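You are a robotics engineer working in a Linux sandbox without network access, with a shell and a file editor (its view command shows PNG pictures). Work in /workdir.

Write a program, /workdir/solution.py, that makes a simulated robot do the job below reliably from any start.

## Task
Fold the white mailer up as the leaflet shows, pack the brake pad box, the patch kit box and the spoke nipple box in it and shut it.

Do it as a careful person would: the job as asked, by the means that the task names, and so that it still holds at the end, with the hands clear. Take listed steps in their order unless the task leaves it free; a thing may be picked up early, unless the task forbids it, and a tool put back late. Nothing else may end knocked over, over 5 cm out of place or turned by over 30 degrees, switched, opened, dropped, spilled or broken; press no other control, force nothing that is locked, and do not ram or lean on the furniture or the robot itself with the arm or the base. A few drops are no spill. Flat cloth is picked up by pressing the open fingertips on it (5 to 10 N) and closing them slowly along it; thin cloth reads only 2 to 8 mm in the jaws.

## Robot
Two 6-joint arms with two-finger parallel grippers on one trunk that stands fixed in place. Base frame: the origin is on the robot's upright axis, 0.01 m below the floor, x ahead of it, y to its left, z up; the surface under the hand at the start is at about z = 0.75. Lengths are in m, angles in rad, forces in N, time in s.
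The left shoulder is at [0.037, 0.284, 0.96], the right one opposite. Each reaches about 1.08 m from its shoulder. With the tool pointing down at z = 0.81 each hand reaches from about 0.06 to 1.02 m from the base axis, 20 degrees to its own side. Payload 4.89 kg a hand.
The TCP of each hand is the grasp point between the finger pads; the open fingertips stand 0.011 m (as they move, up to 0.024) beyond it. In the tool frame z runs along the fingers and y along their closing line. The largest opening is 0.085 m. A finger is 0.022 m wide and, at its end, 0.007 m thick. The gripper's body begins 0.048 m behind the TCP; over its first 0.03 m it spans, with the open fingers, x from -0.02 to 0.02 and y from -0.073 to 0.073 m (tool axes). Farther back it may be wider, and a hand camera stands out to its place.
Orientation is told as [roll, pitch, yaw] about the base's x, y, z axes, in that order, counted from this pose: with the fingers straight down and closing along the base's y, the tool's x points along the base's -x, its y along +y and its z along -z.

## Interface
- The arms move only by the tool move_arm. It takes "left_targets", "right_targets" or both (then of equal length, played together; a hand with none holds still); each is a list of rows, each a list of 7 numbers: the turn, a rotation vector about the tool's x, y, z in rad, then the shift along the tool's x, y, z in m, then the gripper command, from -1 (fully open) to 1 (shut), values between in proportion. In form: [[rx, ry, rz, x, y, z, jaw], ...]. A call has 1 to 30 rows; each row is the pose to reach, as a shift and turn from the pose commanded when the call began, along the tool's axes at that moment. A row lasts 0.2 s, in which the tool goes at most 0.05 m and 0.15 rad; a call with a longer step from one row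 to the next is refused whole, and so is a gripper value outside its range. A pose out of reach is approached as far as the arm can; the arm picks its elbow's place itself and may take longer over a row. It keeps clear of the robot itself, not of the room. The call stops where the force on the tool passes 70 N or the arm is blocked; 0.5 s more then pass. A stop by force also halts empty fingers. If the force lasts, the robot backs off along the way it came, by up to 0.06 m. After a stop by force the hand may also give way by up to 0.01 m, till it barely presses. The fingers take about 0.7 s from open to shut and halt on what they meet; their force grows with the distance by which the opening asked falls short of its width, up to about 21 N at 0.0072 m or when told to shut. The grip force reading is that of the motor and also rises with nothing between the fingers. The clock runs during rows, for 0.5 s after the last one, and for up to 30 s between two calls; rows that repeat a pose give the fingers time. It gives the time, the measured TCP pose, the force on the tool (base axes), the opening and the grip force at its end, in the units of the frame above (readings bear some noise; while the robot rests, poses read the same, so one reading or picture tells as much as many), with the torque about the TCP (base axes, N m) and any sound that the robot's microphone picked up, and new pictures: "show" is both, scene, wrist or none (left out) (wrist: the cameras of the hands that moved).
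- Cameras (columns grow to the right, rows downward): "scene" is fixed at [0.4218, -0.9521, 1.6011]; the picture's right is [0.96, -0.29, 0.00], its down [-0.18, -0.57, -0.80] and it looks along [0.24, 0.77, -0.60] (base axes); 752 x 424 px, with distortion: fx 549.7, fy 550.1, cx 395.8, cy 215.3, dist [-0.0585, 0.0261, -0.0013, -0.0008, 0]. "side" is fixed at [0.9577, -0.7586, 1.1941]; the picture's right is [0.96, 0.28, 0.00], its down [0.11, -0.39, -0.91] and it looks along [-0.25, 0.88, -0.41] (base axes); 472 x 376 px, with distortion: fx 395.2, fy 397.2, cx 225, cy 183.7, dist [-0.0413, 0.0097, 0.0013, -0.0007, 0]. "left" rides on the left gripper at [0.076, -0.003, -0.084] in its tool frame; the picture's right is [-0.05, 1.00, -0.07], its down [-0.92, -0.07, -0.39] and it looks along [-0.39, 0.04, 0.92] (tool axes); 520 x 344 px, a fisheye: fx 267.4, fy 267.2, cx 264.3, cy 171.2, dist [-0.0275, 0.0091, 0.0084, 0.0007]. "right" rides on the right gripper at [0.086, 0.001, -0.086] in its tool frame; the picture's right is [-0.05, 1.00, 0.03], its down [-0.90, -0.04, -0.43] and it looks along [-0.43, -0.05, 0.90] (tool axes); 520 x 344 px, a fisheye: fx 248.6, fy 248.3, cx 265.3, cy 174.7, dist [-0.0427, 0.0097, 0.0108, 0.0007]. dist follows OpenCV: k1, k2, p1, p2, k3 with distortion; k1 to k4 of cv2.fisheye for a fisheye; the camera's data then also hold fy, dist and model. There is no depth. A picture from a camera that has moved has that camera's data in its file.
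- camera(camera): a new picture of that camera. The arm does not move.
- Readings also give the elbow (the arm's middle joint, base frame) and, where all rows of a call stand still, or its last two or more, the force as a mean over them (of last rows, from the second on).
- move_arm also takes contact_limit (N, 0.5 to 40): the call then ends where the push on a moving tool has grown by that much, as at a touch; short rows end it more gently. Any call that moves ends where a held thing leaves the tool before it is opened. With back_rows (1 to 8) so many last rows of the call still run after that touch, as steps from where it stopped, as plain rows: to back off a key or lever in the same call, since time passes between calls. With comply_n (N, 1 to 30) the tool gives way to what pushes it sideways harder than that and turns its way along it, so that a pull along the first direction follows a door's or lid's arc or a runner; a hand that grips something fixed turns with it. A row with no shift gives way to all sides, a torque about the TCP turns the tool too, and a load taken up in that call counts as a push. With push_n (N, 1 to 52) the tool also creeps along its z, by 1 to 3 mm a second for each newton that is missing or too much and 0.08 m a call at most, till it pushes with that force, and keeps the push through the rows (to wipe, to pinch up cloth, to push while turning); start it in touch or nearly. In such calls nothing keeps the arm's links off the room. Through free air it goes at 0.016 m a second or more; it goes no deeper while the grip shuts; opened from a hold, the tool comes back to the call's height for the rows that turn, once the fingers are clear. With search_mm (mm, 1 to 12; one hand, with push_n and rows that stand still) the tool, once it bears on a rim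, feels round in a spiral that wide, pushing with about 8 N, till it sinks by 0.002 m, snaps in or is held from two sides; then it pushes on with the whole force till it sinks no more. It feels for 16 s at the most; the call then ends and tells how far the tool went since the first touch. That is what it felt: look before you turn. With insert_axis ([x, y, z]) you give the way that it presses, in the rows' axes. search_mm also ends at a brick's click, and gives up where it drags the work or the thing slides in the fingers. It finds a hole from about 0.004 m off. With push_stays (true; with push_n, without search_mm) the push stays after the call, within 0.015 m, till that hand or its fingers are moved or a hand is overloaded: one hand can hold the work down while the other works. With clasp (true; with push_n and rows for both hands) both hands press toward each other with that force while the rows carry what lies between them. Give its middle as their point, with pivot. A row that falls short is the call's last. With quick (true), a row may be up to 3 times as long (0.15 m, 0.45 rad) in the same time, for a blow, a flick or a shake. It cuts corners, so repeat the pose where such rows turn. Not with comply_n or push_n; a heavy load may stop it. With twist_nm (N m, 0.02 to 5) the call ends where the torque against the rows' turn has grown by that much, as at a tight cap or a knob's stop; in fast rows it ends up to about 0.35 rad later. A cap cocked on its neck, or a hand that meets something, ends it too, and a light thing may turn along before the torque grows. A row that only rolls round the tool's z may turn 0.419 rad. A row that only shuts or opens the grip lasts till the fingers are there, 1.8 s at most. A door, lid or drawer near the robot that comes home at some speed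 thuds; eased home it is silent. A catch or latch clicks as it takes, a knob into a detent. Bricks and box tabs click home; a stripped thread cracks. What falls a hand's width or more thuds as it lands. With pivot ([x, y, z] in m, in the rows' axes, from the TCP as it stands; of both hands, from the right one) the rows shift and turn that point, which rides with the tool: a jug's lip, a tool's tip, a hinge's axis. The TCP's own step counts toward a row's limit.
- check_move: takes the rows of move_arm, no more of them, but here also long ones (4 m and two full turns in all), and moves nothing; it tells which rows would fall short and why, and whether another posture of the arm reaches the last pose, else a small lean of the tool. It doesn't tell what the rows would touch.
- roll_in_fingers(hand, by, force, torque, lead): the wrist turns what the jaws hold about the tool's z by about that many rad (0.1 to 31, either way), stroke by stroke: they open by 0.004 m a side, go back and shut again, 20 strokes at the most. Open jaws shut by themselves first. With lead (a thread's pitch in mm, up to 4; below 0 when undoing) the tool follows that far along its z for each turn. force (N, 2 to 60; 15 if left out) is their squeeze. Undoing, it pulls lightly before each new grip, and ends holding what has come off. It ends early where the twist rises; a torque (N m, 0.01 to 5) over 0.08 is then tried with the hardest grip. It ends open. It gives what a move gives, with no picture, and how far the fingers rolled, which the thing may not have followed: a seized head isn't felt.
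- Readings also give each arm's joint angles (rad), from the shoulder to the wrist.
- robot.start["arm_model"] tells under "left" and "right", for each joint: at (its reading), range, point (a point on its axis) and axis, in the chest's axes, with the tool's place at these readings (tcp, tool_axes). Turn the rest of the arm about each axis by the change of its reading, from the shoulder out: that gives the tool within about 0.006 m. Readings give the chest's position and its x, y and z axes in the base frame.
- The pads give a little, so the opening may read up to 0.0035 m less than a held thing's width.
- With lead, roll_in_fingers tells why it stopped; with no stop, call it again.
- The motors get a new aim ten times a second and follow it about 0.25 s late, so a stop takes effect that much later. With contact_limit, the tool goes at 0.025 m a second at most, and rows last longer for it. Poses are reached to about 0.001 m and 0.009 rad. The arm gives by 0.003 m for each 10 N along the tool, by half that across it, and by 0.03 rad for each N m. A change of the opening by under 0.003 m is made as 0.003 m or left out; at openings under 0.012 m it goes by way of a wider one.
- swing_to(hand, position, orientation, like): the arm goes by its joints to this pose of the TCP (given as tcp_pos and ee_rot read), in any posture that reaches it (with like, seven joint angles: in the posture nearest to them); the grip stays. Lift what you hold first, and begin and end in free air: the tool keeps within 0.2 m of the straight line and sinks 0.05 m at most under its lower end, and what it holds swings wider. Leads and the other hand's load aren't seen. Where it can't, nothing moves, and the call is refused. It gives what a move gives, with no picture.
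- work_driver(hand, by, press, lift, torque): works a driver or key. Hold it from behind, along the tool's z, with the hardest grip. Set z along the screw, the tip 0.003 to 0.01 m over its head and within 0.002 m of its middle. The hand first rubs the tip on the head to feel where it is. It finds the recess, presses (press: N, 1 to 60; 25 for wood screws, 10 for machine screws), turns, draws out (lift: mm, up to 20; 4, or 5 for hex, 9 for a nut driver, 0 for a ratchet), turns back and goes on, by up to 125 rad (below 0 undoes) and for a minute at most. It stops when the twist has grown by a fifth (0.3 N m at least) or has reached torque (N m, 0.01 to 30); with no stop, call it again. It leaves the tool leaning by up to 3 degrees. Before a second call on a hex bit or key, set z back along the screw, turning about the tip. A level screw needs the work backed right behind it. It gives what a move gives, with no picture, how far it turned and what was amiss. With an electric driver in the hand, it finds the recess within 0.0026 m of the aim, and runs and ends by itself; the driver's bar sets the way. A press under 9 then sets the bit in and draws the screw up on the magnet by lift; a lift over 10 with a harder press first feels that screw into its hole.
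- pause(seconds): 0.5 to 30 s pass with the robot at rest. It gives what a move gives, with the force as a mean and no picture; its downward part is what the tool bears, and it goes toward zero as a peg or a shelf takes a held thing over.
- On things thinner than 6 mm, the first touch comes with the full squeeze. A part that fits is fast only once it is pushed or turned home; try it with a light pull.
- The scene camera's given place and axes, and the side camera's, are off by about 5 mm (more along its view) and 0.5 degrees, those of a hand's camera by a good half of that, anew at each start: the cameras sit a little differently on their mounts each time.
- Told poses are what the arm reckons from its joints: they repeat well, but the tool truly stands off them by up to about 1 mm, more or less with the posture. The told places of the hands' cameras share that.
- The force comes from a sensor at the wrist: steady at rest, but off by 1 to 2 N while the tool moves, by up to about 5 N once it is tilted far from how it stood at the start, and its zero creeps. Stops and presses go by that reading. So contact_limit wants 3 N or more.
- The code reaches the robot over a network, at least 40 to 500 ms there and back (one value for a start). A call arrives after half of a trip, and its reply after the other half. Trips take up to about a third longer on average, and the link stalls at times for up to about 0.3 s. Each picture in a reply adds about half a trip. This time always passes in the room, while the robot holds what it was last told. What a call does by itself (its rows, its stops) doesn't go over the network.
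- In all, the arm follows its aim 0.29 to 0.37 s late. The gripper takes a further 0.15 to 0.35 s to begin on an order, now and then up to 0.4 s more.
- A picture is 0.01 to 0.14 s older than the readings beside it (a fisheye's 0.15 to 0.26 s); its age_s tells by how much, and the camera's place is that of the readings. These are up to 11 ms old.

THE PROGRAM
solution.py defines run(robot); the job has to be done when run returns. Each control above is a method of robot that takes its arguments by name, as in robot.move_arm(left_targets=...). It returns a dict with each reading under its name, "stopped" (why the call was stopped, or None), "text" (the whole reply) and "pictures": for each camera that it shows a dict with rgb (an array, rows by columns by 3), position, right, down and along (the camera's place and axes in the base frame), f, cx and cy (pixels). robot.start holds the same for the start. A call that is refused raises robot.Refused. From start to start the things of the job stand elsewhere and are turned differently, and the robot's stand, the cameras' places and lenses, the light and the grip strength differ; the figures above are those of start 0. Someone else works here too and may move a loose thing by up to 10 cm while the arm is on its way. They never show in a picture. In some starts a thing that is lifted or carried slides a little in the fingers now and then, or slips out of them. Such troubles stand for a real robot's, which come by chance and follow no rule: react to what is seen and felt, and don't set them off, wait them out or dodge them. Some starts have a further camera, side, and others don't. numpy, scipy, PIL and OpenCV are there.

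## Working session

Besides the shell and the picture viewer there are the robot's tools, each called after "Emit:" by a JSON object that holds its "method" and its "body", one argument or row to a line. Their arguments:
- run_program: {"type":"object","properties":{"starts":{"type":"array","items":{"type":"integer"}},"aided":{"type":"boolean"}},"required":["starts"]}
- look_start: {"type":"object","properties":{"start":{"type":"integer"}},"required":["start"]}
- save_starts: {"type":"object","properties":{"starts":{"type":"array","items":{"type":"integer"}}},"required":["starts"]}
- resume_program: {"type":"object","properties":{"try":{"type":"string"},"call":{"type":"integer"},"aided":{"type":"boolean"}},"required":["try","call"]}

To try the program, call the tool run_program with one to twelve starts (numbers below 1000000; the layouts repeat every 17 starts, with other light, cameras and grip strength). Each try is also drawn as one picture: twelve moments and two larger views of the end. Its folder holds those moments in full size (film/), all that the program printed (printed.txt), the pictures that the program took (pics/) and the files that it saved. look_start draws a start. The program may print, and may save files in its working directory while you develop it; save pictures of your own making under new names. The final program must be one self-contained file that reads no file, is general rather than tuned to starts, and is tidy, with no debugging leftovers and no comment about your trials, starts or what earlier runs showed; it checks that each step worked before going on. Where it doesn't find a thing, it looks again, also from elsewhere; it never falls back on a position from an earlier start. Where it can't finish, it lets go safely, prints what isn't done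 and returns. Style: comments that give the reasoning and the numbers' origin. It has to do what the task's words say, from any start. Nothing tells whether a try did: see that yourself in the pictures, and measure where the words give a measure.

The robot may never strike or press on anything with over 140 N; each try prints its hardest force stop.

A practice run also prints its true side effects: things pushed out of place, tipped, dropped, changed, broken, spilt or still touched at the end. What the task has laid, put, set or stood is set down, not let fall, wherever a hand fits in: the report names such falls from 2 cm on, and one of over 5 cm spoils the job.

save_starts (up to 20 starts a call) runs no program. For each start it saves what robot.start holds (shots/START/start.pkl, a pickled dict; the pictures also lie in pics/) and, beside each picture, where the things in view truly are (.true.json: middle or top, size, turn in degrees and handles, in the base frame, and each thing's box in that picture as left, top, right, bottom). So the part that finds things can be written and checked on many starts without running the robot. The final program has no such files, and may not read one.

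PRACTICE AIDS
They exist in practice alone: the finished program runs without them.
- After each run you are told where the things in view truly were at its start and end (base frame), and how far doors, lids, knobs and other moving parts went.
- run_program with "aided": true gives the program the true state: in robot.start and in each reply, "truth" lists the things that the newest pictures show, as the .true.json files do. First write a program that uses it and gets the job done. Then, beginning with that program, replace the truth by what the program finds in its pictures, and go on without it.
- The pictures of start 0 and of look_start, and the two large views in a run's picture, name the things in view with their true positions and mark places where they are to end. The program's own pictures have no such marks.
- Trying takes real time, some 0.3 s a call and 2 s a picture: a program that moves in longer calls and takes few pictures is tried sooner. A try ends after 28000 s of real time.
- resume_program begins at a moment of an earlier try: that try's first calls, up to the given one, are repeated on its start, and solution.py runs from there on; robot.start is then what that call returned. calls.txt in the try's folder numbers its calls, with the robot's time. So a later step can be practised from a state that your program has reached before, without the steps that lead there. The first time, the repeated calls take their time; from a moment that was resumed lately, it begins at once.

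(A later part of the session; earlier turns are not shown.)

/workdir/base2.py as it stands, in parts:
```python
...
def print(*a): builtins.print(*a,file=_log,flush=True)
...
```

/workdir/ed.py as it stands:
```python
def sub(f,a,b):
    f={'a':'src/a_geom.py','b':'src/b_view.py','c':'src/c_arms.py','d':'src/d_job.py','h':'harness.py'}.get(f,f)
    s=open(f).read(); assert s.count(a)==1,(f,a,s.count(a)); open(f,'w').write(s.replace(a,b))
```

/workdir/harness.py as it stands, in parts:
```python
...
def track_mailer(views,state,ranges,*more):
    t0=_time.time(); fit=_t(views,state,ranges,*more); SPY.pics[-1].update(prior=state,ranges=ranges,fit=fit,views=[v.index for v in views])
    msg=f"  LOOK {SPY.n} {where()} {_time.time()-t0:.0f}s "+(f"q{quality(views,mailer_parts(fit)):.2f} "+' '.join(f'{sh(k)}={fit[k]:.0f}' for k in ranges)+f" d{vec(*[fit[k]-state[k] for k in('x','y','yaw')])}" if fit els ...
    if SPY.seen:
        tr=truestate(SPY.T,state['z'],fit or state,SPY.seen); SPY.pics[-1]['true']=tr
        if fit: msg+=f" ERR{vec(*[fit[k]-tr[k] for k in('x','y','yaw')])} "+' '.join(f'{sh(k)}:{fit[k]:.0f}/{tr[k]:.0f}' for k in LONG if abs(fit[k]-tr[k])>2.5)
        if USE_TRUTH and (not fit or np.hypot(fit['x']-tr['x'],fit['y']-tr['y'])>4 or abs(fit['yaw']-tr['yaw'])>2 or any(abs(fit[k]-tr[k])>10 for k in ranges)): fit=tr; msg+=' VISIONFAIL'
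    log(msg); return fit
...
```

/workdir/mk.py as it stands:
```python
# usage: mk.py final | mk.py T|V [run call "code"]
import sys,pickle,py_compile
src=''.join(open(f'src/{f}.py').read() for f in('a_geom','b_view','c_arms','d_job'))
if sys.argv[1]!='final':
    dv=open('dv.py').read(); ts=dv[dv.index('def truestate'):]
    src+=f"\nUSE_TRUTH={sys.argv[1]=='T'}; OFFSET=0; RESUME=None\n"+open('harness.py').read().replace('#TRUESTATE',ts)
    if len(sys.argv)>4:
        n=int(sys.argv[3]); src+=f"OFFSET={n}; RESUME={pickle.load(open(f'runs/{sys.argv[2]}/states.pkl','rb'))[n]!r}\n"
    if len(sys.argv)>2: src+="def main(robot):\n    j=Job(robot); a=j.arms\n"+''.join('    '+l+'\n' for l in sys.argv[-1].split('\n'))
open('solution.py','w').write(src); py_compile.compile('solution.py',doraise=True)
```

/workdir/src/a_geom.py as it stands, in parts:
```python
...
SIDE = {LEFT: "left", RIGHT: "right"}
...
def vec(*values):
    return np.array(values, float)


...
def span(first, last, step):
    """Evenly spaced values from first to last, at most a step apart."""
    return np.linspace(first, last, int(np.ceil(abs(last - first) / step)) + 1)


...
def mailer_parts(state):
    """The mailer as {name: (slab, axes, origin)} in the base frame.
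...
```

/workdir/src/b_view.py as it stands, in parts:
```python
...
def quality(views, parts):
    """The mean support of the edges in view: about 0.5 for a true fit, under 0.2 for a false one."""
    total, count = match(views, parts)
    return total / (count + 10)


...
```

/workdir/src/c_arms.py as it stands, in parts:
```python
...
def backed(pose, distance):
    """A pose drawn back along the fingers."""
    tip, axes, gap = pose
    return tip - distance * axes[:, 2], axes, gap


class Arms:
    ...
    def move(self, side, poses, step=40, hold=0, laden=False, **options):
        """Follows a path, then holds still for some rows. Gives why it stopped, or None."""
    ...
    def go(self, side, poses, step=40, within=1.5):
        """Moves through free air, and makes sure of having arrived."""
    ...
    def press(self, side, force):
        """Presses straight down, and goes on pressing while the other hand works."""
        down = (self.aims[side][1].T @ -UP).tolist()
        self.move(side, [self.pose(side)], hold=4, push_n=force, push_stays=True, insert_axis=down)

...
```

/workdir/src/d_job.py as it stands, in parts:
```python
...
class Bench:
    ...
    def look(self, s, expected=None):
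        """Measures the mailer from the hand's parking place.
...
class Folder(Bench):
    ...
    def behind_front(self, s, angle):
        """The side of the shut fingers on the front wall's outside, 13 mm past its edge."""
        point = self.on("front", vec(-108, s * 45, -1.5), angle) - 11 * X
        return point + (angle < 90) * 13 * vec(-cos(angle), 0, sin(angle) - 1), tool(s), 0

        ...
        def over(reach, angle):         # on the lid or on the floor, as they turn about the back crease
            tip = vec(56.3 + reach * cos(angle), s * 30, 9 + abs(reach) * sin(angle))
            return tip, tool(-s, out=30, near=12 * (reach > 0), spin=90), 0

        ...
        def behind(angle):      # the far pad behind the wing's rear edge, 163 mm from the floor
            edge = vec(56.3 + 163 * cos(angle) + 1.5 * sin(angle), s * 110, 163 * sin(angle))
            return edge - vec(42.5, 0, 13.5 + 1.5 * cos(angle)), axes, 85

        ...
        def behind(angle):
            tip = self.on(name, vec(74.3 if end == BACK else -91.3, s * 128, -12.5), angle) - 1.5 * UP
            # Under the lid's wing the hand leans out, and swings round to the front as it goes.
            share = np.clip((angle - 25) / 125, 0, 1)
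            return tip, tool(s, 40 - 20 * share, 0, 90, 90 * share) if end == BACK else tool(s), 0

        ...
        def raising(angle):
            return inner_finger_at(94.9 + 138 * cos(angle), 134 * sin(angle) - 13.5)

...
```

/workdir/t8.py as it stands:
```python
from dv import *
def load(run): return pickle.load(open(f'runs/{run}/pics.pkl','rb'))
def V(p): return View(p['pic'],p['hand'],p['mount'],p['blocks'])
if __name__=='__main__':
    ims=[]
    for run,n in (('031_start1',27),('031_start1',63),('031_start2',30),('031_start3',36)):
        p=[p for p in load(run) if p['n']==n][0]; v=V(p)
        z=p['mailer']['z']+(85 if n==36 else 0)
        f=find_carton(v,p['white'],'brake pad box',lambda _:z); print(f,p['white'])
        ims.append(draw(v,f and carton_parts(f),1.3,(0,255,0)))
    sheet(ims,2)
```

```bash
cd /workdir && cat src/b_view.py
```

```text
# ---------------------------------------------------------------- seeing

class View:
    """One picture of a hand's fisheye camera, prepared for matching edges."""

    BINS = 12                   # directions of edges, 15 degrees apart

    def __init__(self, picture, hand, mount, blocks):
        self.picture, self.hand, self.mount = picture, hand, mount
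        self.rgb = np.ascontiguousarray(picture["rgb"][..., :3], np.uint8)
        # Logarithms make contrast independent of exposure. Hue counts for more than
        # brightness, since wood grain and shadows change only the latter.
        r, g, b = np.log(self.rgb.astype(np.float32) + 20).transpose(2, 0, 1)
        self.tones = np.dstack([(r + g + b) / 3, 1.5 * (r - g), 1.5 * ((r + g) / 2 - b)])
        covered = (cv2.blur(self.rgb.max(2), (5, 5)) < 8).astype(np.uint8)   # beyond the lens
        for block in blocks:
            ahead = block[(block - self.eye()[0]) @ self.eye()[1][:, 2] > 5]
            if len(ahead):
                outline = cv2.convexHull(self.project(ahead).astype(np.int32))
                cv2.fillConvexPoly(covered, outline, 1)
        covered[[0, -1]] = covered[:, [0, -1]] = 1
        self.clear = cv2.dilate(covered, np.ones((7, 7), np.uint8)) == 0
        self.maps = {}

    def eye(self, mount=None):
        """The camera's place and axes, corrected by its mount's shift and turn."""
        mount = self.mount if mount is None else mount
        axes = np.array([self.picture[k] for k in ("right", "down", "along")], float).T
        place = 1000 * np.array(self.picture["position"]) + axes @ mount[:3]
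        return place, axes @ about(mount[3:], 1)

    def project(self, points, mount=None):
        place, axes = self.eye(mount)
        local, p = (points - place) @ axes, self.picture
        radius = np.hypot(local[..., 0], local[..., 1]) + 1e-9
        angle = np.arctan2(radius, local[..., 2])
        scale = angle * np.polyval([*p["dist"][3::-1], 1], np.minimum(angle, 1.5) ** 2) / radius
        return local[..., :2] * scale[..., None] * (p["f"], p["fy"]) + (p["cx"], p["cy"])

    def ground(self, pixel, height):
        """Where a pixel's ray meets a level plane, and how many mm a pixel spans there."""
        p, (place, axes) = self.picture, self.eye()
        way = (np.asarray(pixel) - (p["cx"], p["cy"])) / (p["f"], p["fy"])
        angle = radius = np.hypot(*way) + 1e-9
        for _ in range(5):
            angle = radius / np.polyval([*p["dist"][3::-1], 1], angle ** 2)
        ray = axes @ vec(*way * np.sin(angle) / radius, np.cos(angle))
        distance = (height - place[2]) / min(ray[2], -0.01)
        return place + distance * ray, distance / p["f"]

    def cell(self, pixels):
        rows, columns = self.clear.shape
        return (np.clip(np.rint(pixels[..., 1]), 0, rows - 1).astype(int),
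                np.clip(np.rint(pixels[..., 0]), 0, columns - 1).astype(int))

    def unhidden(self, parts, points):
        """Which of the parts' edge points should show."""
        place, free = self.eye()[0], telling(parts)
        for slab, axes, origin in parts.values():
            inverse = np.linalg.inv(axes)
            free[free] = ~slab.hides(inverse @ (place - origin), (points[free] - origin) @ inverse.T)
        return free

    def edge_map(self, slack):
        """For each direction and pixel: how surely such an edge runs within slack pixels."""
        if slack in self.maps:
            return self.maps[slack]
        layers = []
        if slack == 0:
            u, v = np.meshgrid(*[np.arange(-7, 8)] * 2)
            for angle in np.arange(self.BINS) * 180 / self.BINS:
                along, across = u * cos(angle) + v * sin(angle), v * cos(angle) - u * sin(angle)
                kernel = across * np.exp(-across ** 2 / 2 - along ** 2 / 18)
                slope = cv2.filter2D(self.tones, -1, kernel / (kernel * across).sum())
                layers.append(np.sqrt((slope ** 2).sum(2)))
            strongest = np.max(layers, axis=0)
            # An edge counts as far as it stands out from the noise and from its surroundings.
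            level = 0.006 + np.median(strongest[self.clear]) + cv2.blur(strongest, (11, 11))
            layers = [(g / (strongest + 1e-9)) ** 2 * g ** 3 / (g ** 3 + level ** 3) for g in layers]
        else:
            disc = cv2.getStructuringElement(cv2.MORPH_ELLIPSE, (2 * slack + 1,) * 2)
            for layer in self.edge_map(0):
                near = cv2.GaussianBlur(cv2.dilate(layer, disc), (0, 0), slack / 2)
                layers.append(near - cv2.blur(near, (41, 41)) - 0.1)   # less what chance gives
        self.maps[slack] = np.array(layers, np.float32) * self.clear
        return self.maps[slack]

    def support(self, points, seconds, slack):
        """For each point of an edge: above 0 if the picture shows it, below if not."""
        pixels = self.project(points)
        way = self.project(seconds) - pixels
        bins = np.rint(np.arctan2(way[..., 1], way[..., 0]) / np.pi * self.BINS).astype(int)
        return self.edge_map(slack)[(bins % self.BINS, *self.cell(pixels))]

    def crossings(self, pixels, normals, reach):
        """The edges that cross each pixel's normal: their offsets and weights."""
        offsets = np.arange(-reach - 2, reach + 3)
        tangents = normals[:, ::-1] * (1, -1)
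        profile = 0
        for along in range(-3, 4):
            grid = (pixels + along * tangents)[:, None] + offsets[:, None] * normals[:, None]
            profile += cv2.remap(self.tones, grid.astype(np.float32), None, cv2.INTER_LINEAR,
                                 borderMode=cv2.BORDER_REPLICATE) / 7
        slope = np.linalg.norm(profile[:, 2:] - profile[:, :-2], axis=2) / 2
        before, peak, after = slope[:, :-2], slope[:, 1:-1], slope[:, 2:]
        found = (peak > before) & (peak >= after)
        shift = found * (after - before) / np.maximum(2 * (2 * peak - before - after), 1e-9)
        level = 0.012 + 0.3 * slope.max(1, keepdims=True)
        return offsets[2:-2] + shift, found * peak ** 3 / (peak ** 3 + level ** 3)


def match(views, parts, slack=1):
    """How well the pictures bear out these parts' edges: the sum and the number of points."""
    points, seconds = edges_of(parts)
    total = count = 0
    for view in views:
        free = view.unhidden(parts, points)
        support = view.support(points[free], seconds[free], slack)
        total, count = total + support.sum(), count + np.count_nonzero(support)
    return total, count


def search(views, shape, state, reach, step, turns, bonus=None):
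    """A shape's best place on a grid round its present one, for the given turns about z."""
    shifts = np.array(list(product(span(-reach, reach, step), span(-reach, reach, step), [0])))
    best, slack = (-np.inf,), int(np.ceil(step / 2.5))
    for yaw in state["yaw"] + turns:
        parts = shape({**state, "yaw": yaw})
        points, seconds = edges_of(parts)
        scores = 0
        for view in views:
            chosen = np.flatnonzero(view.unhidden(parts, points))[::len(points) // 400 + 1]
            scores += view.support(points[chosen] + shifts[:, None],
                                   seconds[chosen] + shifts[:, None], slack).sum(1)
            if bonus:
                scores += bonus(parts, shifts)
        best = max(best, (scores.max(), *shifts[scores.argmax(), :2], yaw))
    return {**state, "x": state["x"] + best[1], "y": state["y"] + best[2], "yaw": best[3]}


def refine(views, shape, state, spreads, widths=(3, 2, 1.3, 1), calibrate=False):
    """Draws a shape's edges onto the nearest ones in the pictures, by least squares.

    spreads: the entries of the state that may change, and by about how much.
    widths: how near, in pixels, an edge has to be to count, round by round.
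    calibrate: also correct the cameras' mounts, which are off by about 3 mm and 0.3 degrees.
    """
    prior, state, keys = state, dict(state), list(spreads)
    mounts = {view.hand: view.mount for view in views} if calibrate else {}
    stiffness = np.array([*spreads.values(), *[3, 3, 3, 0.3, 0.3, 0.3] * len(mounts)]) ** -2.0
    for width in widths:
        parts = shape(state)
        points, seconds = edges_of(parts)
        nudged = [edges_of(shape({**state, key: state[key] + 0.1}))[0] for key in keys]
        slopes, offsets, weights = [], [], []
        for view in views:
            free = view.unhidden(parts, points) & view.clear[view.cell(view.project(points))]
            if not free.any():
                continue
            pixels = view.project(points[free])
            normals = (view.project(seconds[free]) - pixels)[:, ::-1] * (-1, 1)
            normals /= np.linalg.norm(normals, axis=1, keepdims=True) + 1e-9
            moved = [view.project(p[free]) for p in nudged]
            moved += [view.project(points[free], mount + nudge) if hand == view.hand else pixels
                      for hand, mount in mounts.items() for nudge in 0.1 * np.eye(6)]
            slopes.append(((np.array(moved) - pixels) * normals).sum(2).T / 0.1)
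            offset, weight = view.crossings(pixels, normals, int(3 * width) + 2)
            offsets.append(offset)
            weights.append(weight)
        if not slopes:
            break
        slopes, offsets, weights = map(np.vstack, (slopes, offsets, weights))
        strayed = np.hstack([[state[key] - prior[key] for key in keys], *mounts.values()])
        change = np.zeros(len(stiffness))
        for _ in range(12):
            pull = weights * np.exp(-0.5 * ((offsets - (slopes @ change)[:, None]) / width) ** 2)
            total = pull.sum(1) + 1e-9
            aim = (pull * offsets).sum(1) / total
            trust = total / (total + 0.3) / (2 * width) ** 2
            change = np.linalg.solve((slopes.T * trust) @ slopes + np.diag(stiffness),
                                     slopes.T @ (trust * aim) - stiffness * strayed)
        for key, value in zip(keys, change):
            state[key] += value
        for mount, value in zip(mounts.values(), change[len(keys):].reshape(-1, 6)):
            mount += value
    return state


def quality(views, parts):
    """The mean support of the edges in view: about 0.5 for a true fit, under 0.2 for a false one."""
    total, count = match(views, parts)
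    return total / (count + 10)


def track_mailer(views, state, ranges):
    """The mailer's state from its expected one, or None if it isn't seen.

    ranges: the folds that were just worked, each with the least and greatest angle to try.
    """
    spreads = {name: 6 if name in ranges else 2 for name in PANELS if name != "floor"}
    spreads.update(x=6, y=6, yaw=3)
    fits = []
    # First where it should be; then as far off as someone may have moved it.
    for reach, step, turn in ((12, 3, 4), (120, 6, 36)):
        fit = search(views, mailer_parts, state, reach, step, span(-turn, turn, step / 3))
        for _, (name, ends) in product(range(2), ranges.items()):
            fit = max(({**fit, name: angle} for angle in span(*ends, 3)),
                      key=lambda trial: match(views, mailer_parts(trial), 2)[0])
        fit = refine(views, mailer_parts, fit, spreads)
        fits.append((quality(views, mailer_parts(fit)), fit))
        if fits[-1][0] > 0.33:
            break
    grade, fit = max(fits, key=lambda pair: pair[0])
    return fit if grade > 0.22 else None


# For each carton: its hue and the band round it in degrees, its saturation out of the glare, and
# its usual length and width. Red has wood and orange cloth for neighbours, so its limits are tight.
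CARTONS = {"brake pad box": (357, 24, 0.4, 82, 41),
           "patch kit box": (140, 40, 0.25, 70, 42),
           "spoke nipple box": (220, 35, 0.25, 55, 40)}


def carton_parts(state):
    """A carton lying flat, as its coloured part and the part under its white stripe."""
    axes = about(UP, state["yaw"]) * (state["length"], state["width"], state["height"])
    middle = vec(state["x"], state["y"], state["z"] + state["height"] / 2)
    return {"colour": (CUBE, axes * (1, 0.66, 1), middle - 0.17 * axes[:, 1]),
            "stripe": (CUBE, axes * (1, 0.34, 1), middle + 0.33 * axes[:, 1])}


def find_carton(view, white, name, level, known, size):
    """A carton's state, or None.

    white: the card's colour; level(point): the height it lies at; known: its last state, if any.
    size: its length and width once they are measured, for shadows in the tray would add to them.
    """
    hue, band, saturation, length, width = CARTONS[name]
    smooth = cv2.GaussianBlur(view.rgb, (0, 0), 1)
    hsv = cv2.cvtColor((smooth / white).astype(np.float32), cv2.COLOR_RGB2HSV)
    in_band = (np.abs((hsv[..., 0] - hue + 180) % 360 - 180) < band) & (smooth.max(2) > 20) & view.clear
    tint = in_band * np.minimum(hsv[..., 1] / saturation, 1)
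    top = np.array(list(product(span(-0.4, 0.4, 0.2), (-0.3, 0, 0.3), [0.5])))
    spreads = dict(x=5, y=5, yaw=5, height=1, **{} if size else dict(length=5, width=2.5))

    def painted(parts, shifts):
        """How much more of the colour lies where it belongs than on the stripe, 0 to 1."""
        colour, stripe = (tint[view.cell(view.project(top @ axes.T + origin + shifts[:, None]))]
                          for _, axes, origin in parts.values())
        return colour.mean(1) - stripe.mean(1)

    def seeds(least):
        """Rough fits to the largest patches that have this much of the colour."""
        patches = cv2.morphologyEx(np.uint8(tint >= least), cv2.MORPH_CLOSE, np.ones((5, 5), np.uint8))
        _, _, stats, centres = cv2.connectedComponentsWithStats(patches)
        for patch in 1 + np.argsort(-stats[1:, cv2.CC_STAT_AREA])[:4]:
            point, scale = view.ground(centres[patch], level(None) + 16)
            if scale < 3 and 150 < stats[patch, cv2.CC_STAT_AREA] * scale ** 2 < 6000:
                seed = dict(size or known or dict(length=length, width=width),
                            x=point[0], y=point[1], z=level(point), yaw=0, height=16)
                yield search([view], carton_parts, seed, 36, 3, np.arange(0, 360, 6),
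                             lambda parts, shifts: 40 * painted(parts, shifts))

    def stretched(fit, end, by):
        return {**fit, "length": fit["length"] + by, "x": fit["x"] + end * by / 2 * cos(fit["yaw"]),
                "y": fit["y"] + end * by / 2 * sin(fit["yaw"])}

    def judged(seed):
        """A score, 0.5 to 0.8 for a true carton, and the refined fit."""
        fit = refine([view], carton_parts, {**seed, "height": 16}, spreads)
        # An end's upper and lower edges are easily taken for each other, so try along the way.
        for end in () if size else (1, -1):
            fit = max((stretched({**fit, "height": 16}, end, by) for by in span(-10, 10, 1)),
                      key=lambda trial: match([view], carton_parts(trial))[0])
        fit = refine([view], carton_parts, fit, spreads, widths=(1.3, 1))
        parts = carton_parts(fit)
        grade = quality([view], parts)
        if grade < (0.2 if size else 0.27) or np.abs(vec(fit["length"], fit["width"]) / (length, width) - 1).max() > 0.15:
            return 0, None
        return grade + 0.3 * painted(parts, np.zeros((1, 3)))[0], fit

    # Glare washes the colour out, so the last known place is tried whatever its colour,
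    # and paler patches are tried if the bright ones yield nothing.
    fits = [judged(search([view], carton_parts, known, 6, 2, span(-4, 4, 2)))] if known else [(0, None)]
    for least in (1, 0.5):
        fits += map(judged, seeds(least))
        score, fit = max(fits, key=lambda pair: pair[0])
        if score > 0.42:
            return fit
    return None
```

```bash
cd /workdir && ls runs | tail -20 && cat lg && cat runs/050_start8/log.txt | cut -c1-200 | head -60; cat sm.py
```

```text
043_start12
043_start6
044_start9
045_start9
046_start9
047_start9
048_start1
048_start10
048_start11
048_start12
048_start15
048_start16
048_start2
048_start3
048_start5
048_start6
048_start7
048_start8
049_start8
050_start8
#!/bin/sh
# lg run_start from [to] : log lines between call numbers, compacted
awk -v a=${2:-0} -v b=${3:-9999} 'match($0,/^\[[0-9]+/){n=substr($0,2,RLENGTH-1)+0} n>=a&&n<=b' runs/$1/log.txt | grep -v -E "^\[[0-9|]+\] (park|withdraw)[^=]*$" | sed 's/  */ /g; s/\[ /[/g; s/|[0-9]*\]/]/; s/STOP the force on the tool changed by as much/TOUCH/' | cut -c1-${W:-200}
[33|83] lift_front:874 r[119.5  30.5  72.3] F[ 0.  -0.9 -0.1] g0.0/56 B=33  
[34|88] lift_front:875 r[146.2  29.8  18.4] F[ 0.2 -0.6  0.5] g0.0/57 white=[11 -1 33]0/33  
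[35|91] lift_front:878 l[-134.5   69.8  187.5] F[0.3 0.  0.1] g0.0/53   
[36|94] lift_front:879 l[-109.1   46.1   57.3] F[-0.7 -0.   0.7] g0.0/52   
[37|102] lift_front:881 r[13.4 29.9 22.8] F[ 3.5 -1.9 11.5] g0.0/58 F=26 lO=2 white=[ 4 -1 19]-1/17  
[38|103] lift_front:882 l[-110.2   44.6   37.6] F[-4.6  0.5  0.1] g0.0/62 white=[ 9 -2 12]-1/10  
[39|106] lift_front:883 r[11.6 29.9 13. ] F[ 3.  -0.5  8.1] g0.0/61 F=33 white=[ 9 -2  6]-1/4  
[40|108] lift_front:884 r[12.4 30.1  8.8] F[-2.1 -3.  25. ] g0.0/60 F=36 white=[10 -2  2]-1/0  
[41|111] lift_front:885 l[-69.9  44.2  53.9] F[-3.9 -0.4  1.8] g0.0/61 F=78 lO=0 white=[12 -3  2]-2/0  
[42|114] lift_front:886 l[-121.4   44.1   25.2] F[-0.2 -0.4  0.3] g0.0/52 F=39  
[43|116] lift_front:887 l[-121.7   44.    95. ] F[-0.2 -0.1 -0.2] g0.0/52   
[44|118] let_go:783 r[10.5  7.6 46.4] F[ 0.9 -0.4  0.3] g0.0/57 white=[ 9 -4  2]-1/0  
[45|120] park:656 l[-67.5 193.2 189.3] F[-2.1  0.4 -1.2] g85.3/0   
  LOOK 46 lift_front:889 0s q0.48 F=39 B=32 d[ 8.2 -4.  -1. ] ERR[-0.4  1.   0. ] 
import sys,glob,re,collections
NORM={'lift_back':1,'lift_front':1,'overbend_back':1,'overbend_front':1,'fold_ear':4,'lift':2,'push':1,'roll':2,'bend_flap':1,'bend_wing':2,'shut_lid':1,'inspect':3}
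for d in sorted(glob.glob('runs/'+sys.argv[1]+'*'),key=lambda d:int(d.split('start')[1])):
    L=open(d+'/log.txt').read().split('\n'); c=collections.Counter(m[1] for l in L if (m:=re.match(r'  LOOK \d+ (\w+):',l)))
    print(d[5:],{k:c[k] for k in NORM if c[k]>NORM[k]},'shove' if any('shove' in l for l in L) else '')
    for l in L:
        if re.search('VISIONFAIL|VISIONOFF|crack|thud|NOTSEEN',l) or 'STOP' in l and 'left the tool' not in l: print('    ',re.sub(' +',' ',l).replace('the force on the tool ','')[:170])
```

View /workdir/v/a.png

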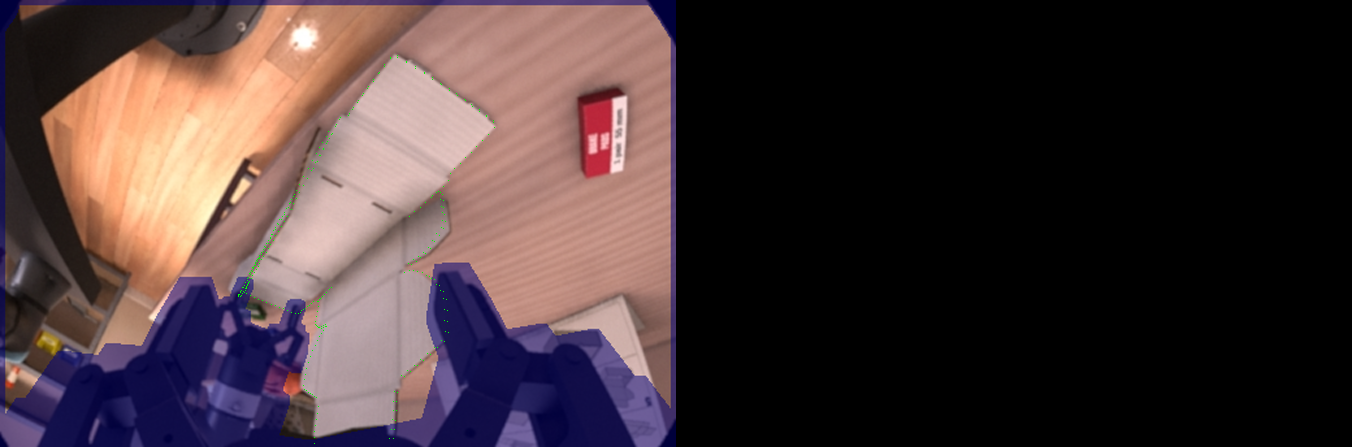

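```bash
cd /workdir && cp -r src old/src_ctx8a && python3 - <<'E'
from ed import sub
sub('d','''        tipping = [over(90, a) for a in span(back + 12, 6, 2)]
''','''        def behind(angle, height=-8):   # 8 mm lower allows for the blank sliding back
            return backed(self.behind_front(s, angle), height)

        tipping = [over(90, a) for a in span(back + 12, 6, 2)]
''')
sub('d','''        raising = [self.behind_front(s, a) for a in span(back + 18, 90, 5)]
        tip, axes, gap = raising[0]
        arms.go(s, [(tip + vec(-25, s * 25, 150), axes, gap)], within=40)
        arms.go(s, [(tip + vec(x, 0, 20), axes, gap) for x in (-25, -25, 0)], step=20)
        # The edge slides down by nearly a pad's length, so halfway the finger follows it.
        arms.move(-s, tipping[::-2] + [over(-46, a) for a in (70, *span(back + 8, 11, 2))])
        arms.move(s, raising[:1], step=5)
        arms.move(-s, [over(-46, a) for a in span(11, 0, 2)])
        arms.press(-s, 25)
        arms.move(s, raising, hold=2)
        arms.move(s, [self.behind_front(s, a) for a in span(85, 35, 7)])
''','''        tip, axes, gap = behind(back + 18, 20)
        arms.go(s, [(tip + vec(-25, s * 25, 130), axes, gap)], within=40)
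        arms.go(s, [(tip + x * X, axes, gap) for x in (-25, -25, 0)], step=20)
        arms.move(-s, tipping[::-2] + [over(-46, a) for a in (70, *span(back + 8, 11, 2))])
        # The edge slides down by a pad's length. The finger follows it in steps that are too
        # small to pull the floor away from under the other hand.
        for angle, height in ((8, 13), (5, 6), (2, -1), (0, -8)):
            arms.move(s, [behind(back + 18, height)], step=4)
            arms.move(-s, [over(-46, angle)])
        arms.press(-s, 25)
        arms.move(s, [behind(a) for a in span(back + 18, 90, 5)], hold=2)
        arms.move(s, [behind(a) for a in span(85, 35, 7)])
''')
sub('d','''        self.look(s, {"back": (60, 86, 100), "lid": (-30, -7, 15)})
''','''        self.look(s, {"back": (60, 86, 100), "lid": (-30, -7, 15), **self.bent_ears("back")})
''')
sub('d','''        self.look(s, {"front": (40, 85, 100)})
''','''        self.look(s, {"front": (40, 85, 100), **self.bent_ears("front")})
''')
sub('d','''    def overbend_back(self, s):
''','''    @staticmethod
    def bent_ears(wall):
        """An overbent wall's ears meet the flat side walls, which bend them outward."""
        return {f"{side} {wall} ear": (-25, -7, 5) for side in SIDE.values()}

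    def overbend_back(self, s):
''')
E
grep -h -E "LOOK.*overbend" runs/048*/log.txt | cut -c1-170; grep -h -E "overbend_(back|front):[0-9]+ .*E=" runs/048*/log.txt | sed 's/.*g[0-9.]*\/[0-9]*//' | tr '\n' ';' | cut -c1-2500
```

```text
  LOOK 67 overbend_back:889 1s q0.42 B=86 Lid=-4 d[ 1.   0.9 -0.3] ERR[-0.1  0.3 -0.1] lbE:-1/-13 rbE:-1/-13
  LOOK 73 overbend_front:903 1s q0.32 F=86 d[1.5 0.2 0.5] ERR[-0.4  0.9 -0.1] lfE:-1/-9 lbE:-2/-13 rbE:-2/-13
  LOOK 68 overbend_back:889 1s q0.31 B=84 Lid=-1 d[ 1.3 -0.5  0.3] ERR[-0.2  0.4  0.1] B:84/87 Lid:-1/-4 lbE:-2/-13 rbE:0/-13
  LOOK 74 overbend_front:903 1s q0.30 F=86 d[ 2.2  1.6 -1. ] ERR[-1.1 -0.1  0. ] B:84/87 lbE:-2/-13 rfE:-1/-5 rbE:1/-13
  LOOK 69 overbend_back:889 1s q0.40 B=84 Lid=-4 d[ 2.2  0.5 -0. ] ERR[0.1 0.7 0. ] lbE:-3/-10 rbE:-1/-10
  LOOK 75 overbend_front:903 0s q0.38 F=84 d[ 3.   0.3 -0.4] ERR[0.1 1.3 0.3] rbE:-1/-10
  LOOK 70 overbend_back:889 0s q0.37 B=84 Lid=-3 d[ 1.2 -0.7  0. ] ERR[-0.2  0.4 -0.1] F:48/44 lbE:-2/-13 rbE:1/-13
  LOOK 76 overbend_front:903 0s q0.36 F=86 d[ 3.2  2.7 -0.7] ERR[-0.1  1.4 -0.1] lbE:-4/-13 rfE:-2/-6 rbE:1/-13
  LOOK 66 overbend_back:889 0s q0.40 B=86 Lid=-1 d[-1.3 -0.2 -0.5] ERR[ 0.6 -0.5 -0.1] lbE:-1/-13
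  LOOK 72 overbend_front:903 0s q0.33 F=86 d[0.7 0.2 0.5] ERR[ 0.1 -0.3  0.1] lfE:-1/-13 lbE:-1/-13 rfE:-4/-13
  LOOK 69 overbend_back:889 0s q0.40 B=87 Lid=-4 d[ 1.1  0.4 -0.1] ERR[ 0.  -0.2 -0.3] lbE:-1/-13 rbE:-1/-13
  LOOK 75 overbend_front:903 1s q0.33 F=86 d[ 2.  -0.7  0.4] ERR[ 0.1 -0.8 -0.4] lfE:-1/-9 lbE:-1/-13 rfE:-4/-9
  LOOK 67 overbend_back:889 0s q0.37 B=86 Lid=-2 d[-0.7 -0.3 -0.3] ERR[ 0.6  0.7 -0.1] lbE:-0/-13 rbE:-1/-13
  LOOK 73 overbend_front:903 1s q0.27 F=87 d[1.7 0.4 0.6] ERR[0.1 0.9 0.2] lfE:-1/-12 lbE:-1/-13 rfE:-3/-12
  LOOK 72 overbend_back:889 0s q0.35 B=88 Lid=-4 d[-0.9 -0.1  0.2] ERR[ 0.  -0.6  0. ] rbE:-0/-15
  LOOK 78 overbend_front:903 1s q0.26 F=84 d[6.4 0.  1.4] ERR[ 5.4 -0.2  1.7] F:84/88 lfE:-3/-13 rfE:-1/-13 rbE:-2/-15 VISIONFAIL
  LOOK 68 overbend_back:889 0s q0.39 B=86 Lid=-5 d[ 1.4 -0.5 -0.2] ERR[ 0.4 -0.   0.1] lbE:-1/-14 rbE:1/-14
  LOOK 74 overbend_front:903 0s q0.33 F=86 d[ 3.9 -0.6  0.7] ERR[ 0.6 -0.2 -0.1] lfE:-1/-8 lbE:-2/-14 rbE:-1/-14
  LOOK 139 overbend_back:889 1s q0.43 B=85 Lid=-1 d[ 0.3 -0.6 -1.1] ERR[ 1.7 -1.9 -0.7] lbE:-1/-11 rbE:-3/-11
  LOOK 145 overbend_front:903 0s q0.42 F=85 d[ 3.2 -0.2  1.5] ERR[ 0.4 -1.3 -0.3] lbE:-2/-11 rbE:-5/-11
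  LOOK 118 overbend_back:889 0s q0.40 B=84 Lid=-2 d[ 0.1 -0.5  0.1] ERR[-0.7 -1.8 -0.6] Lid:-2/-6 lbE:-1/-12
  LOOK 124 overbend_front:903 0s q0.41 F=86 d[2.2 1.5 0.6] ERR[-0.5 -1.2 -0.5] Lid:-2/-6 lbE:-1/-12
 Lid=-54 lbE=-18 rbE=-18 white=[-1  1  2]-1/0  ; Lid=8 lbE=-13 rbE=-13 white=[0 1 3]-0/0  ; F=144 lfE=-14 rfE=-14 white=[ 2 -1  2]0/0  ; F=87 lfE=-9 rfE=-9  ; Lid=-50 lbE=-7 rbE=-7 white=[-3 -2  2]1/0  ; Lid=8 lbE=-13 rbE=-13 white=[ 1 -2  4]0/0  ; F=140 lfE=-4 rfE=-4 white=[ 4 -1  2]-1/0  ; Lid=-47 lbE=-4 rbE=-4  ; Lid=6 lbE=-10 rbE=-10 white=[2 0 1]-0/0  ; F=139 lfE=-2 rfE=-2 white=[ 5 -1  0]-1/0  ; Lid=-51 lbE=-10 rbE=-10 white=[-3 -1  2]1/0  ; Lid=8 lbE=-13 rbE=-13 white=[ 1 -2  2]0/0  ; F=141 lfE=-6 rfE=-6 white=[4 0 1]-1/0  ; Lid=-55 lbE=-18 rbE=-18 white=[-3  0  2]-1/0  ; Lid=10 lbE=-13 rbE=-13  ; F=145 lfE=-17 rfE=-17 white=[0 1 2]0/0  ; F=88 lfE=-13 rfE=-13  ; Lid=-51 lbE=-10 rbE=-10 white=[-2  0  2]-0/0  ; Lid=8 lbE=-13 rbE=-13 white=[1 1 2]-0/0  ; F=142 lfE=-8 rfE=-8 white=[2 0 2]1/0  ; Lid=-53 lbE=-16 rbE=-16  ; Lid=9 lbE=-13 rbE=-13  ; F=145 lfE=-16 rfE=-16 white=[1 0 3]0/0  ; F=88 lfE=-12 rfE=-12  ; Lid=-55 lbE=-22 rbE=-22  ; Lid=9 lbE=-15 rbE=-15  ; F=146 lfE=-20 rfE=-20  ; F=88 lfE=-13 rfE=-13  ; Lid=-50 lbE=-11 rbE=-11  ; Lid=6 lbE=-14 rbE=-14  ; F=142 lfE=-8 rfE=-8 white=[3 0 2]1/0  ; Lid=-50 lbE=-7 rbE=-7 white=[-4  1  1]-1/0  ; Lid=10 lbE=-11 rbE=-11 white=[-2  1  2]-0/0  ; F=140 lfE=-6 rfE=-6 white=[2 2 1]2/0  ; F=86 lfE=-1 rfE=-1  ; Lid=-49 lbE=-5 rbE=-5 white=[-2  1  1]-0/0  ; Lid=6 lbE=-12 rbE=-12 white=[2 1 2]1/0  ; F=139 lfE=-3 rfE=-3 white=[5 2 1]1/0  ; F=85 lfE=-1 rfE=-1  ;
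```

```bash
cd /workdir && python3 - <<'E'
from ed import sub
sub('d','(-25, -7, 5) for side','(-24, -11, 0) for side')
E
cat t10.py; cat fake.py | head -40
```

```text
from t8 import *
ims=[]
for a in sys.argv[1:]:
    run,n=a.split(':'); p=[p for p in load(run) if p['n']==int(n)][0]; v=V(p)
    ims.append(draw(v,p.get('fit') and mailer_parts(p['fit']),1.3 if len(sys.argv)<6 else 1,(0,255,0)))
sheet(ims,2 if len(ims)<5 else 3)
# dry run of the job with an ideal robot, to catch slips of the pen
exec(''.join(open(f'src/{f}.py').read() for f in('a_geom','b_view','c_arms','d_job')))
class Fake:
    Refused=KeyError
    def __init__(o):
        o.P={h:[vec(.55,.2*s,1),tool(1),.085] for s,h in SIDE.items()}; o.t=0; o.n=0; o.start=o.rd()
    def rd(o):
        r={'stopped':None,'text':'','time':o.t,'heard':'click'}
        for h,(p,R,g) in o.P.items(): r.update({h+'_tcp_pos':p,h+'_ee_rot':Rotation.from_matrix(R@tool(1).T).as_euler('xyz'),h+'_finger_gap':g,h+'_contact_force':[0,0,0],h+'_grip_force':4})
        return r
    def move_arm(o,**k):
        for h in o.P:
            if h+'_targets' in k:
                T=np.array(k[h+'_targets']); d=np.diff(np.vstack([np.zeros(7),T]),axis=0); assert np.linalg.norm(d[:,3:6],axis=1).max()<.05
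                p,R,g=o.P[h]; o.P[h]=[p+R@T[-1,3:6],R@Rotation.from_rotvec(T[-1,:3]).as_matrix(),(1-T[-1,6])*.0425]; o.t+=.2*len(T)+.8; o.n+=1
        return o.rd()
    def check_move(o,**k): return {'text':''}
    def pause(o,seconds): o.t+=seconds; return o.rd()
def look(j,s,e=None): j.park(s); j.adopt({**j.mailer,**{k:v[1] for k,v in (e or {}).items()}}); j.looks=getattr(j,'looks',0)+1
Bench.look=look

import glob,json,time
np.set_printoptions(precision=0,suppress=True)
for st in range(17):
    T={}
    for f in glob.glob(f'shots/{st}/pics/*.true.json'):
        d=json.load(open(f)); d=d if isinstance(d,list) else d.get('things',d)
        for t in d: T[t['name']]=t
    m=T['white mailer']; r=Fake(); j=Job(r); j.adopt({**j.mailer,'x':m['centre'][0]*1000,'y':m['centre'][1]*1000,'yaw':m['yaw']+90})
    for n in CARTONS:
        t=T[n]; j.cartons[n]=dict(x=t['centre'][0]*1000,y=t['centre'][1]*1000,z=742,yaw=t['yaw'],length=t['size'][0]*1000,width=t['size'][1]*1000,height=16)
    a=vec(*[j.mailer[k] for k in('x','y','yaw')]); t0=time.time(); j.fold_tray()
    print(st,a,vec(*[j.mailer[k] for k in('x','y','yaw')]),[vec(*j.local(c)) for c in j.cartons.values()],[j.grasp_pose(1 if n[0]=='b' else -1,n) is not None for n in CARTONS],round(time.time()-t0,1))
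j.shove(1,'brake pad box',j.clearing(1,'brake pad box')); j.place(1,'brake pad box',1,32); j.shut(); print(r.t,r.n,j.looks)
```

```bash
cd /workdir && cat > t18.py <<'E'
from t8 import *
import glob
np.set_printoptions(precision=1,suppress=True)
for d in sorted(glob.glob('runs/048*')):
    run=d[5:]; prev=None
    for p in load(run):
        if 'overbend' in p['tag'] and 'prior' in p:
            w='back' if 'back' in p['tag'] else 'front'
            st=dict(p['prior']); rg=dict(p['ranges'])
            if prev: st.update({k:prev[k] for k in prev if 'back ear' in k})
            for h in SIDE.values(): st[f'{h} {w} ear']=-11; rg[f'{h} {w} ear']=(-24,0)
            v=V(p); fit=track_mailer([v],st,rg); prev=fit; tr=p['true']
            print(run,w,round(quality([v],mailer_parts(fit)),2),vec(*[fit[k]-tr[k] for k in('x','y','yaw','front','back','lid')]),vec(*[fit[k] for k in fit if 'ear' in k]))
E
python3 t18.py; timeout 300 python3 fake.py | tail -2
```

```text
048_start1 back 0.48 [-0.5  0.3 -0.1  0.5  0.1 -0.6] [  0.2 -10.3   0.2 -13.4]
048_start1 front 0.43 [-0.5  0.8 -0.1  0.2 -0.1 -0.9] [ -8.2 -10.7  -9.6 -13.3]
048_start10 back 0.35 [-0.1  0.3  0.1 -0.1 -0.5  0.1] [  0.1 -13.5  -0.4 -12.4]
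048_start10 front 0.35 [-0.6  0.   0.2  0.5 -1.4 -1.8] [ -5.1 -12.9  -3.8 -12.3]
048_start11 back 0.42 [-0.1  0.6  0.   0.2 -0.4 -2.2] [ -0.3  -9.8  -0.7 -10.5]
048_start11 front 0.4 [-0.2  1.   0.2  0.1 -1.1 -0.9] [ -1.6  -9.5  -1.1 -10.4]
048_start12 back 0.4 [-0.1  0.5 -0.   3.4 -0.6 -2.3] [ -0.4 -13.4  -0.2 -13.1]
048_start12 front 0.4 [ 0.1  0.9 -0.   0.7 -1.  -1.3] [ -4.6 -12.9  -6.3 -12.7]
048_start15 back 0.45 [ 0.4 -0.6 -0.1  0.3  0.7 -2.5] [ -0.8 -13.4  -0.5 -13.6]
048_start15 front 0.41 [ 0.2 -0.4  0.1 -0.1 -0.7 -1.2] [  3.1 -13.4 -13.6 -13.3]
048_start16 back 0.47 [-0.3 -0.3 -0.2  0.5  0.3 -1.1] [ -0.6 -13.4  -0.3 -13.3]
048_start16 front 0.43 [-0.1 -0.9 -0.3  0.3 -0.  -1.3] [ -6.3 -13.4  -9.6 -13.2]
048_start2 back 0.44 [ 0.3  0.6 -0.1  0.4  0.6 -2.1] [ -0.4 -12.6  -0.5 -12.9]
048_start2 front 0.4 [ 0.1  0.7  0.2  0.6 -0.2 -1.3] [-12.  -12.8 -11.5 -12.9]
048_start3 back 0.41 [-0.2 -0.3 -0.   0.3  0.3 -0.5] [ -0.4 -14.6  -0.3 -15.6]
048_start3 front 0.4 [-0.2 -0.4 -0.  -0.2 -0.2 -1.7] [-13.9 -15.  -13.8 -15.7]
048_start5 back 0.44 [-0.  -0.1  0.2  0.5 -0.2 -0.5] [  0.1  -7.5   0.2 -13.3]
048_start5 front 0.41 [ 0.4 -0.1  0.   0.  -0.1 -0.9] [ -8.6  -8.1  -8.8 -13.4]
048_start6 back 0.49 [ 1.4 -1.8 -0.7  0.4  0.8 -2.7] [ -0.8 -10.5  -0.4 -11. ]
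048_start6 front 0.47 [ 0.2 -1.  -0.2  0.  -0.4 -1.4] [ -1.8 -10.6  -1.6 -10.5]
048_start7 back 0.4 [-1.1 -1.7 -0.6  0.5 -0.9  1.8] [ 0.4 -3.9 -0.6 -4.6]
048_start7 front 0.41 [-0.7 -1.3 -0.4  1.3 -2.3  3.7] [-0.3 -3.6 -1.9 -4.9]
15 [422. -29.  -3.] [522. -69.   0.] [array([ 10., 301., -41.]), array([-121., -305.,   74.]), array([ -18., -323.,   67.])] [True, True, True] 0.4
16 [600.  -4.  -9.] [600.  -4.   0.] [array([-18., 330.,  40.]), array([   9., -318.,  -90.]), array([ 126., -356.,  -88.])] [True, True, True] 0.5Traceback (most recent call last):
  File "/workdir/fake.py", line 34, in <module>
    j.shove(1,'brake pad box',j.clearing(1,'brake pad box')); j.place(1,'brake pad box',1,32); j.shut(); print(r.t,r.n,j.looks)
                                                                                               ~~~~~~^^
  File "<string>", line 1415, in shut
  File "<string>", line 618, in insist
GiveUp: shutting the lid didn't work
```

```bash
cd /workdir && python3 mk.py V
```

```text
(no output)
```

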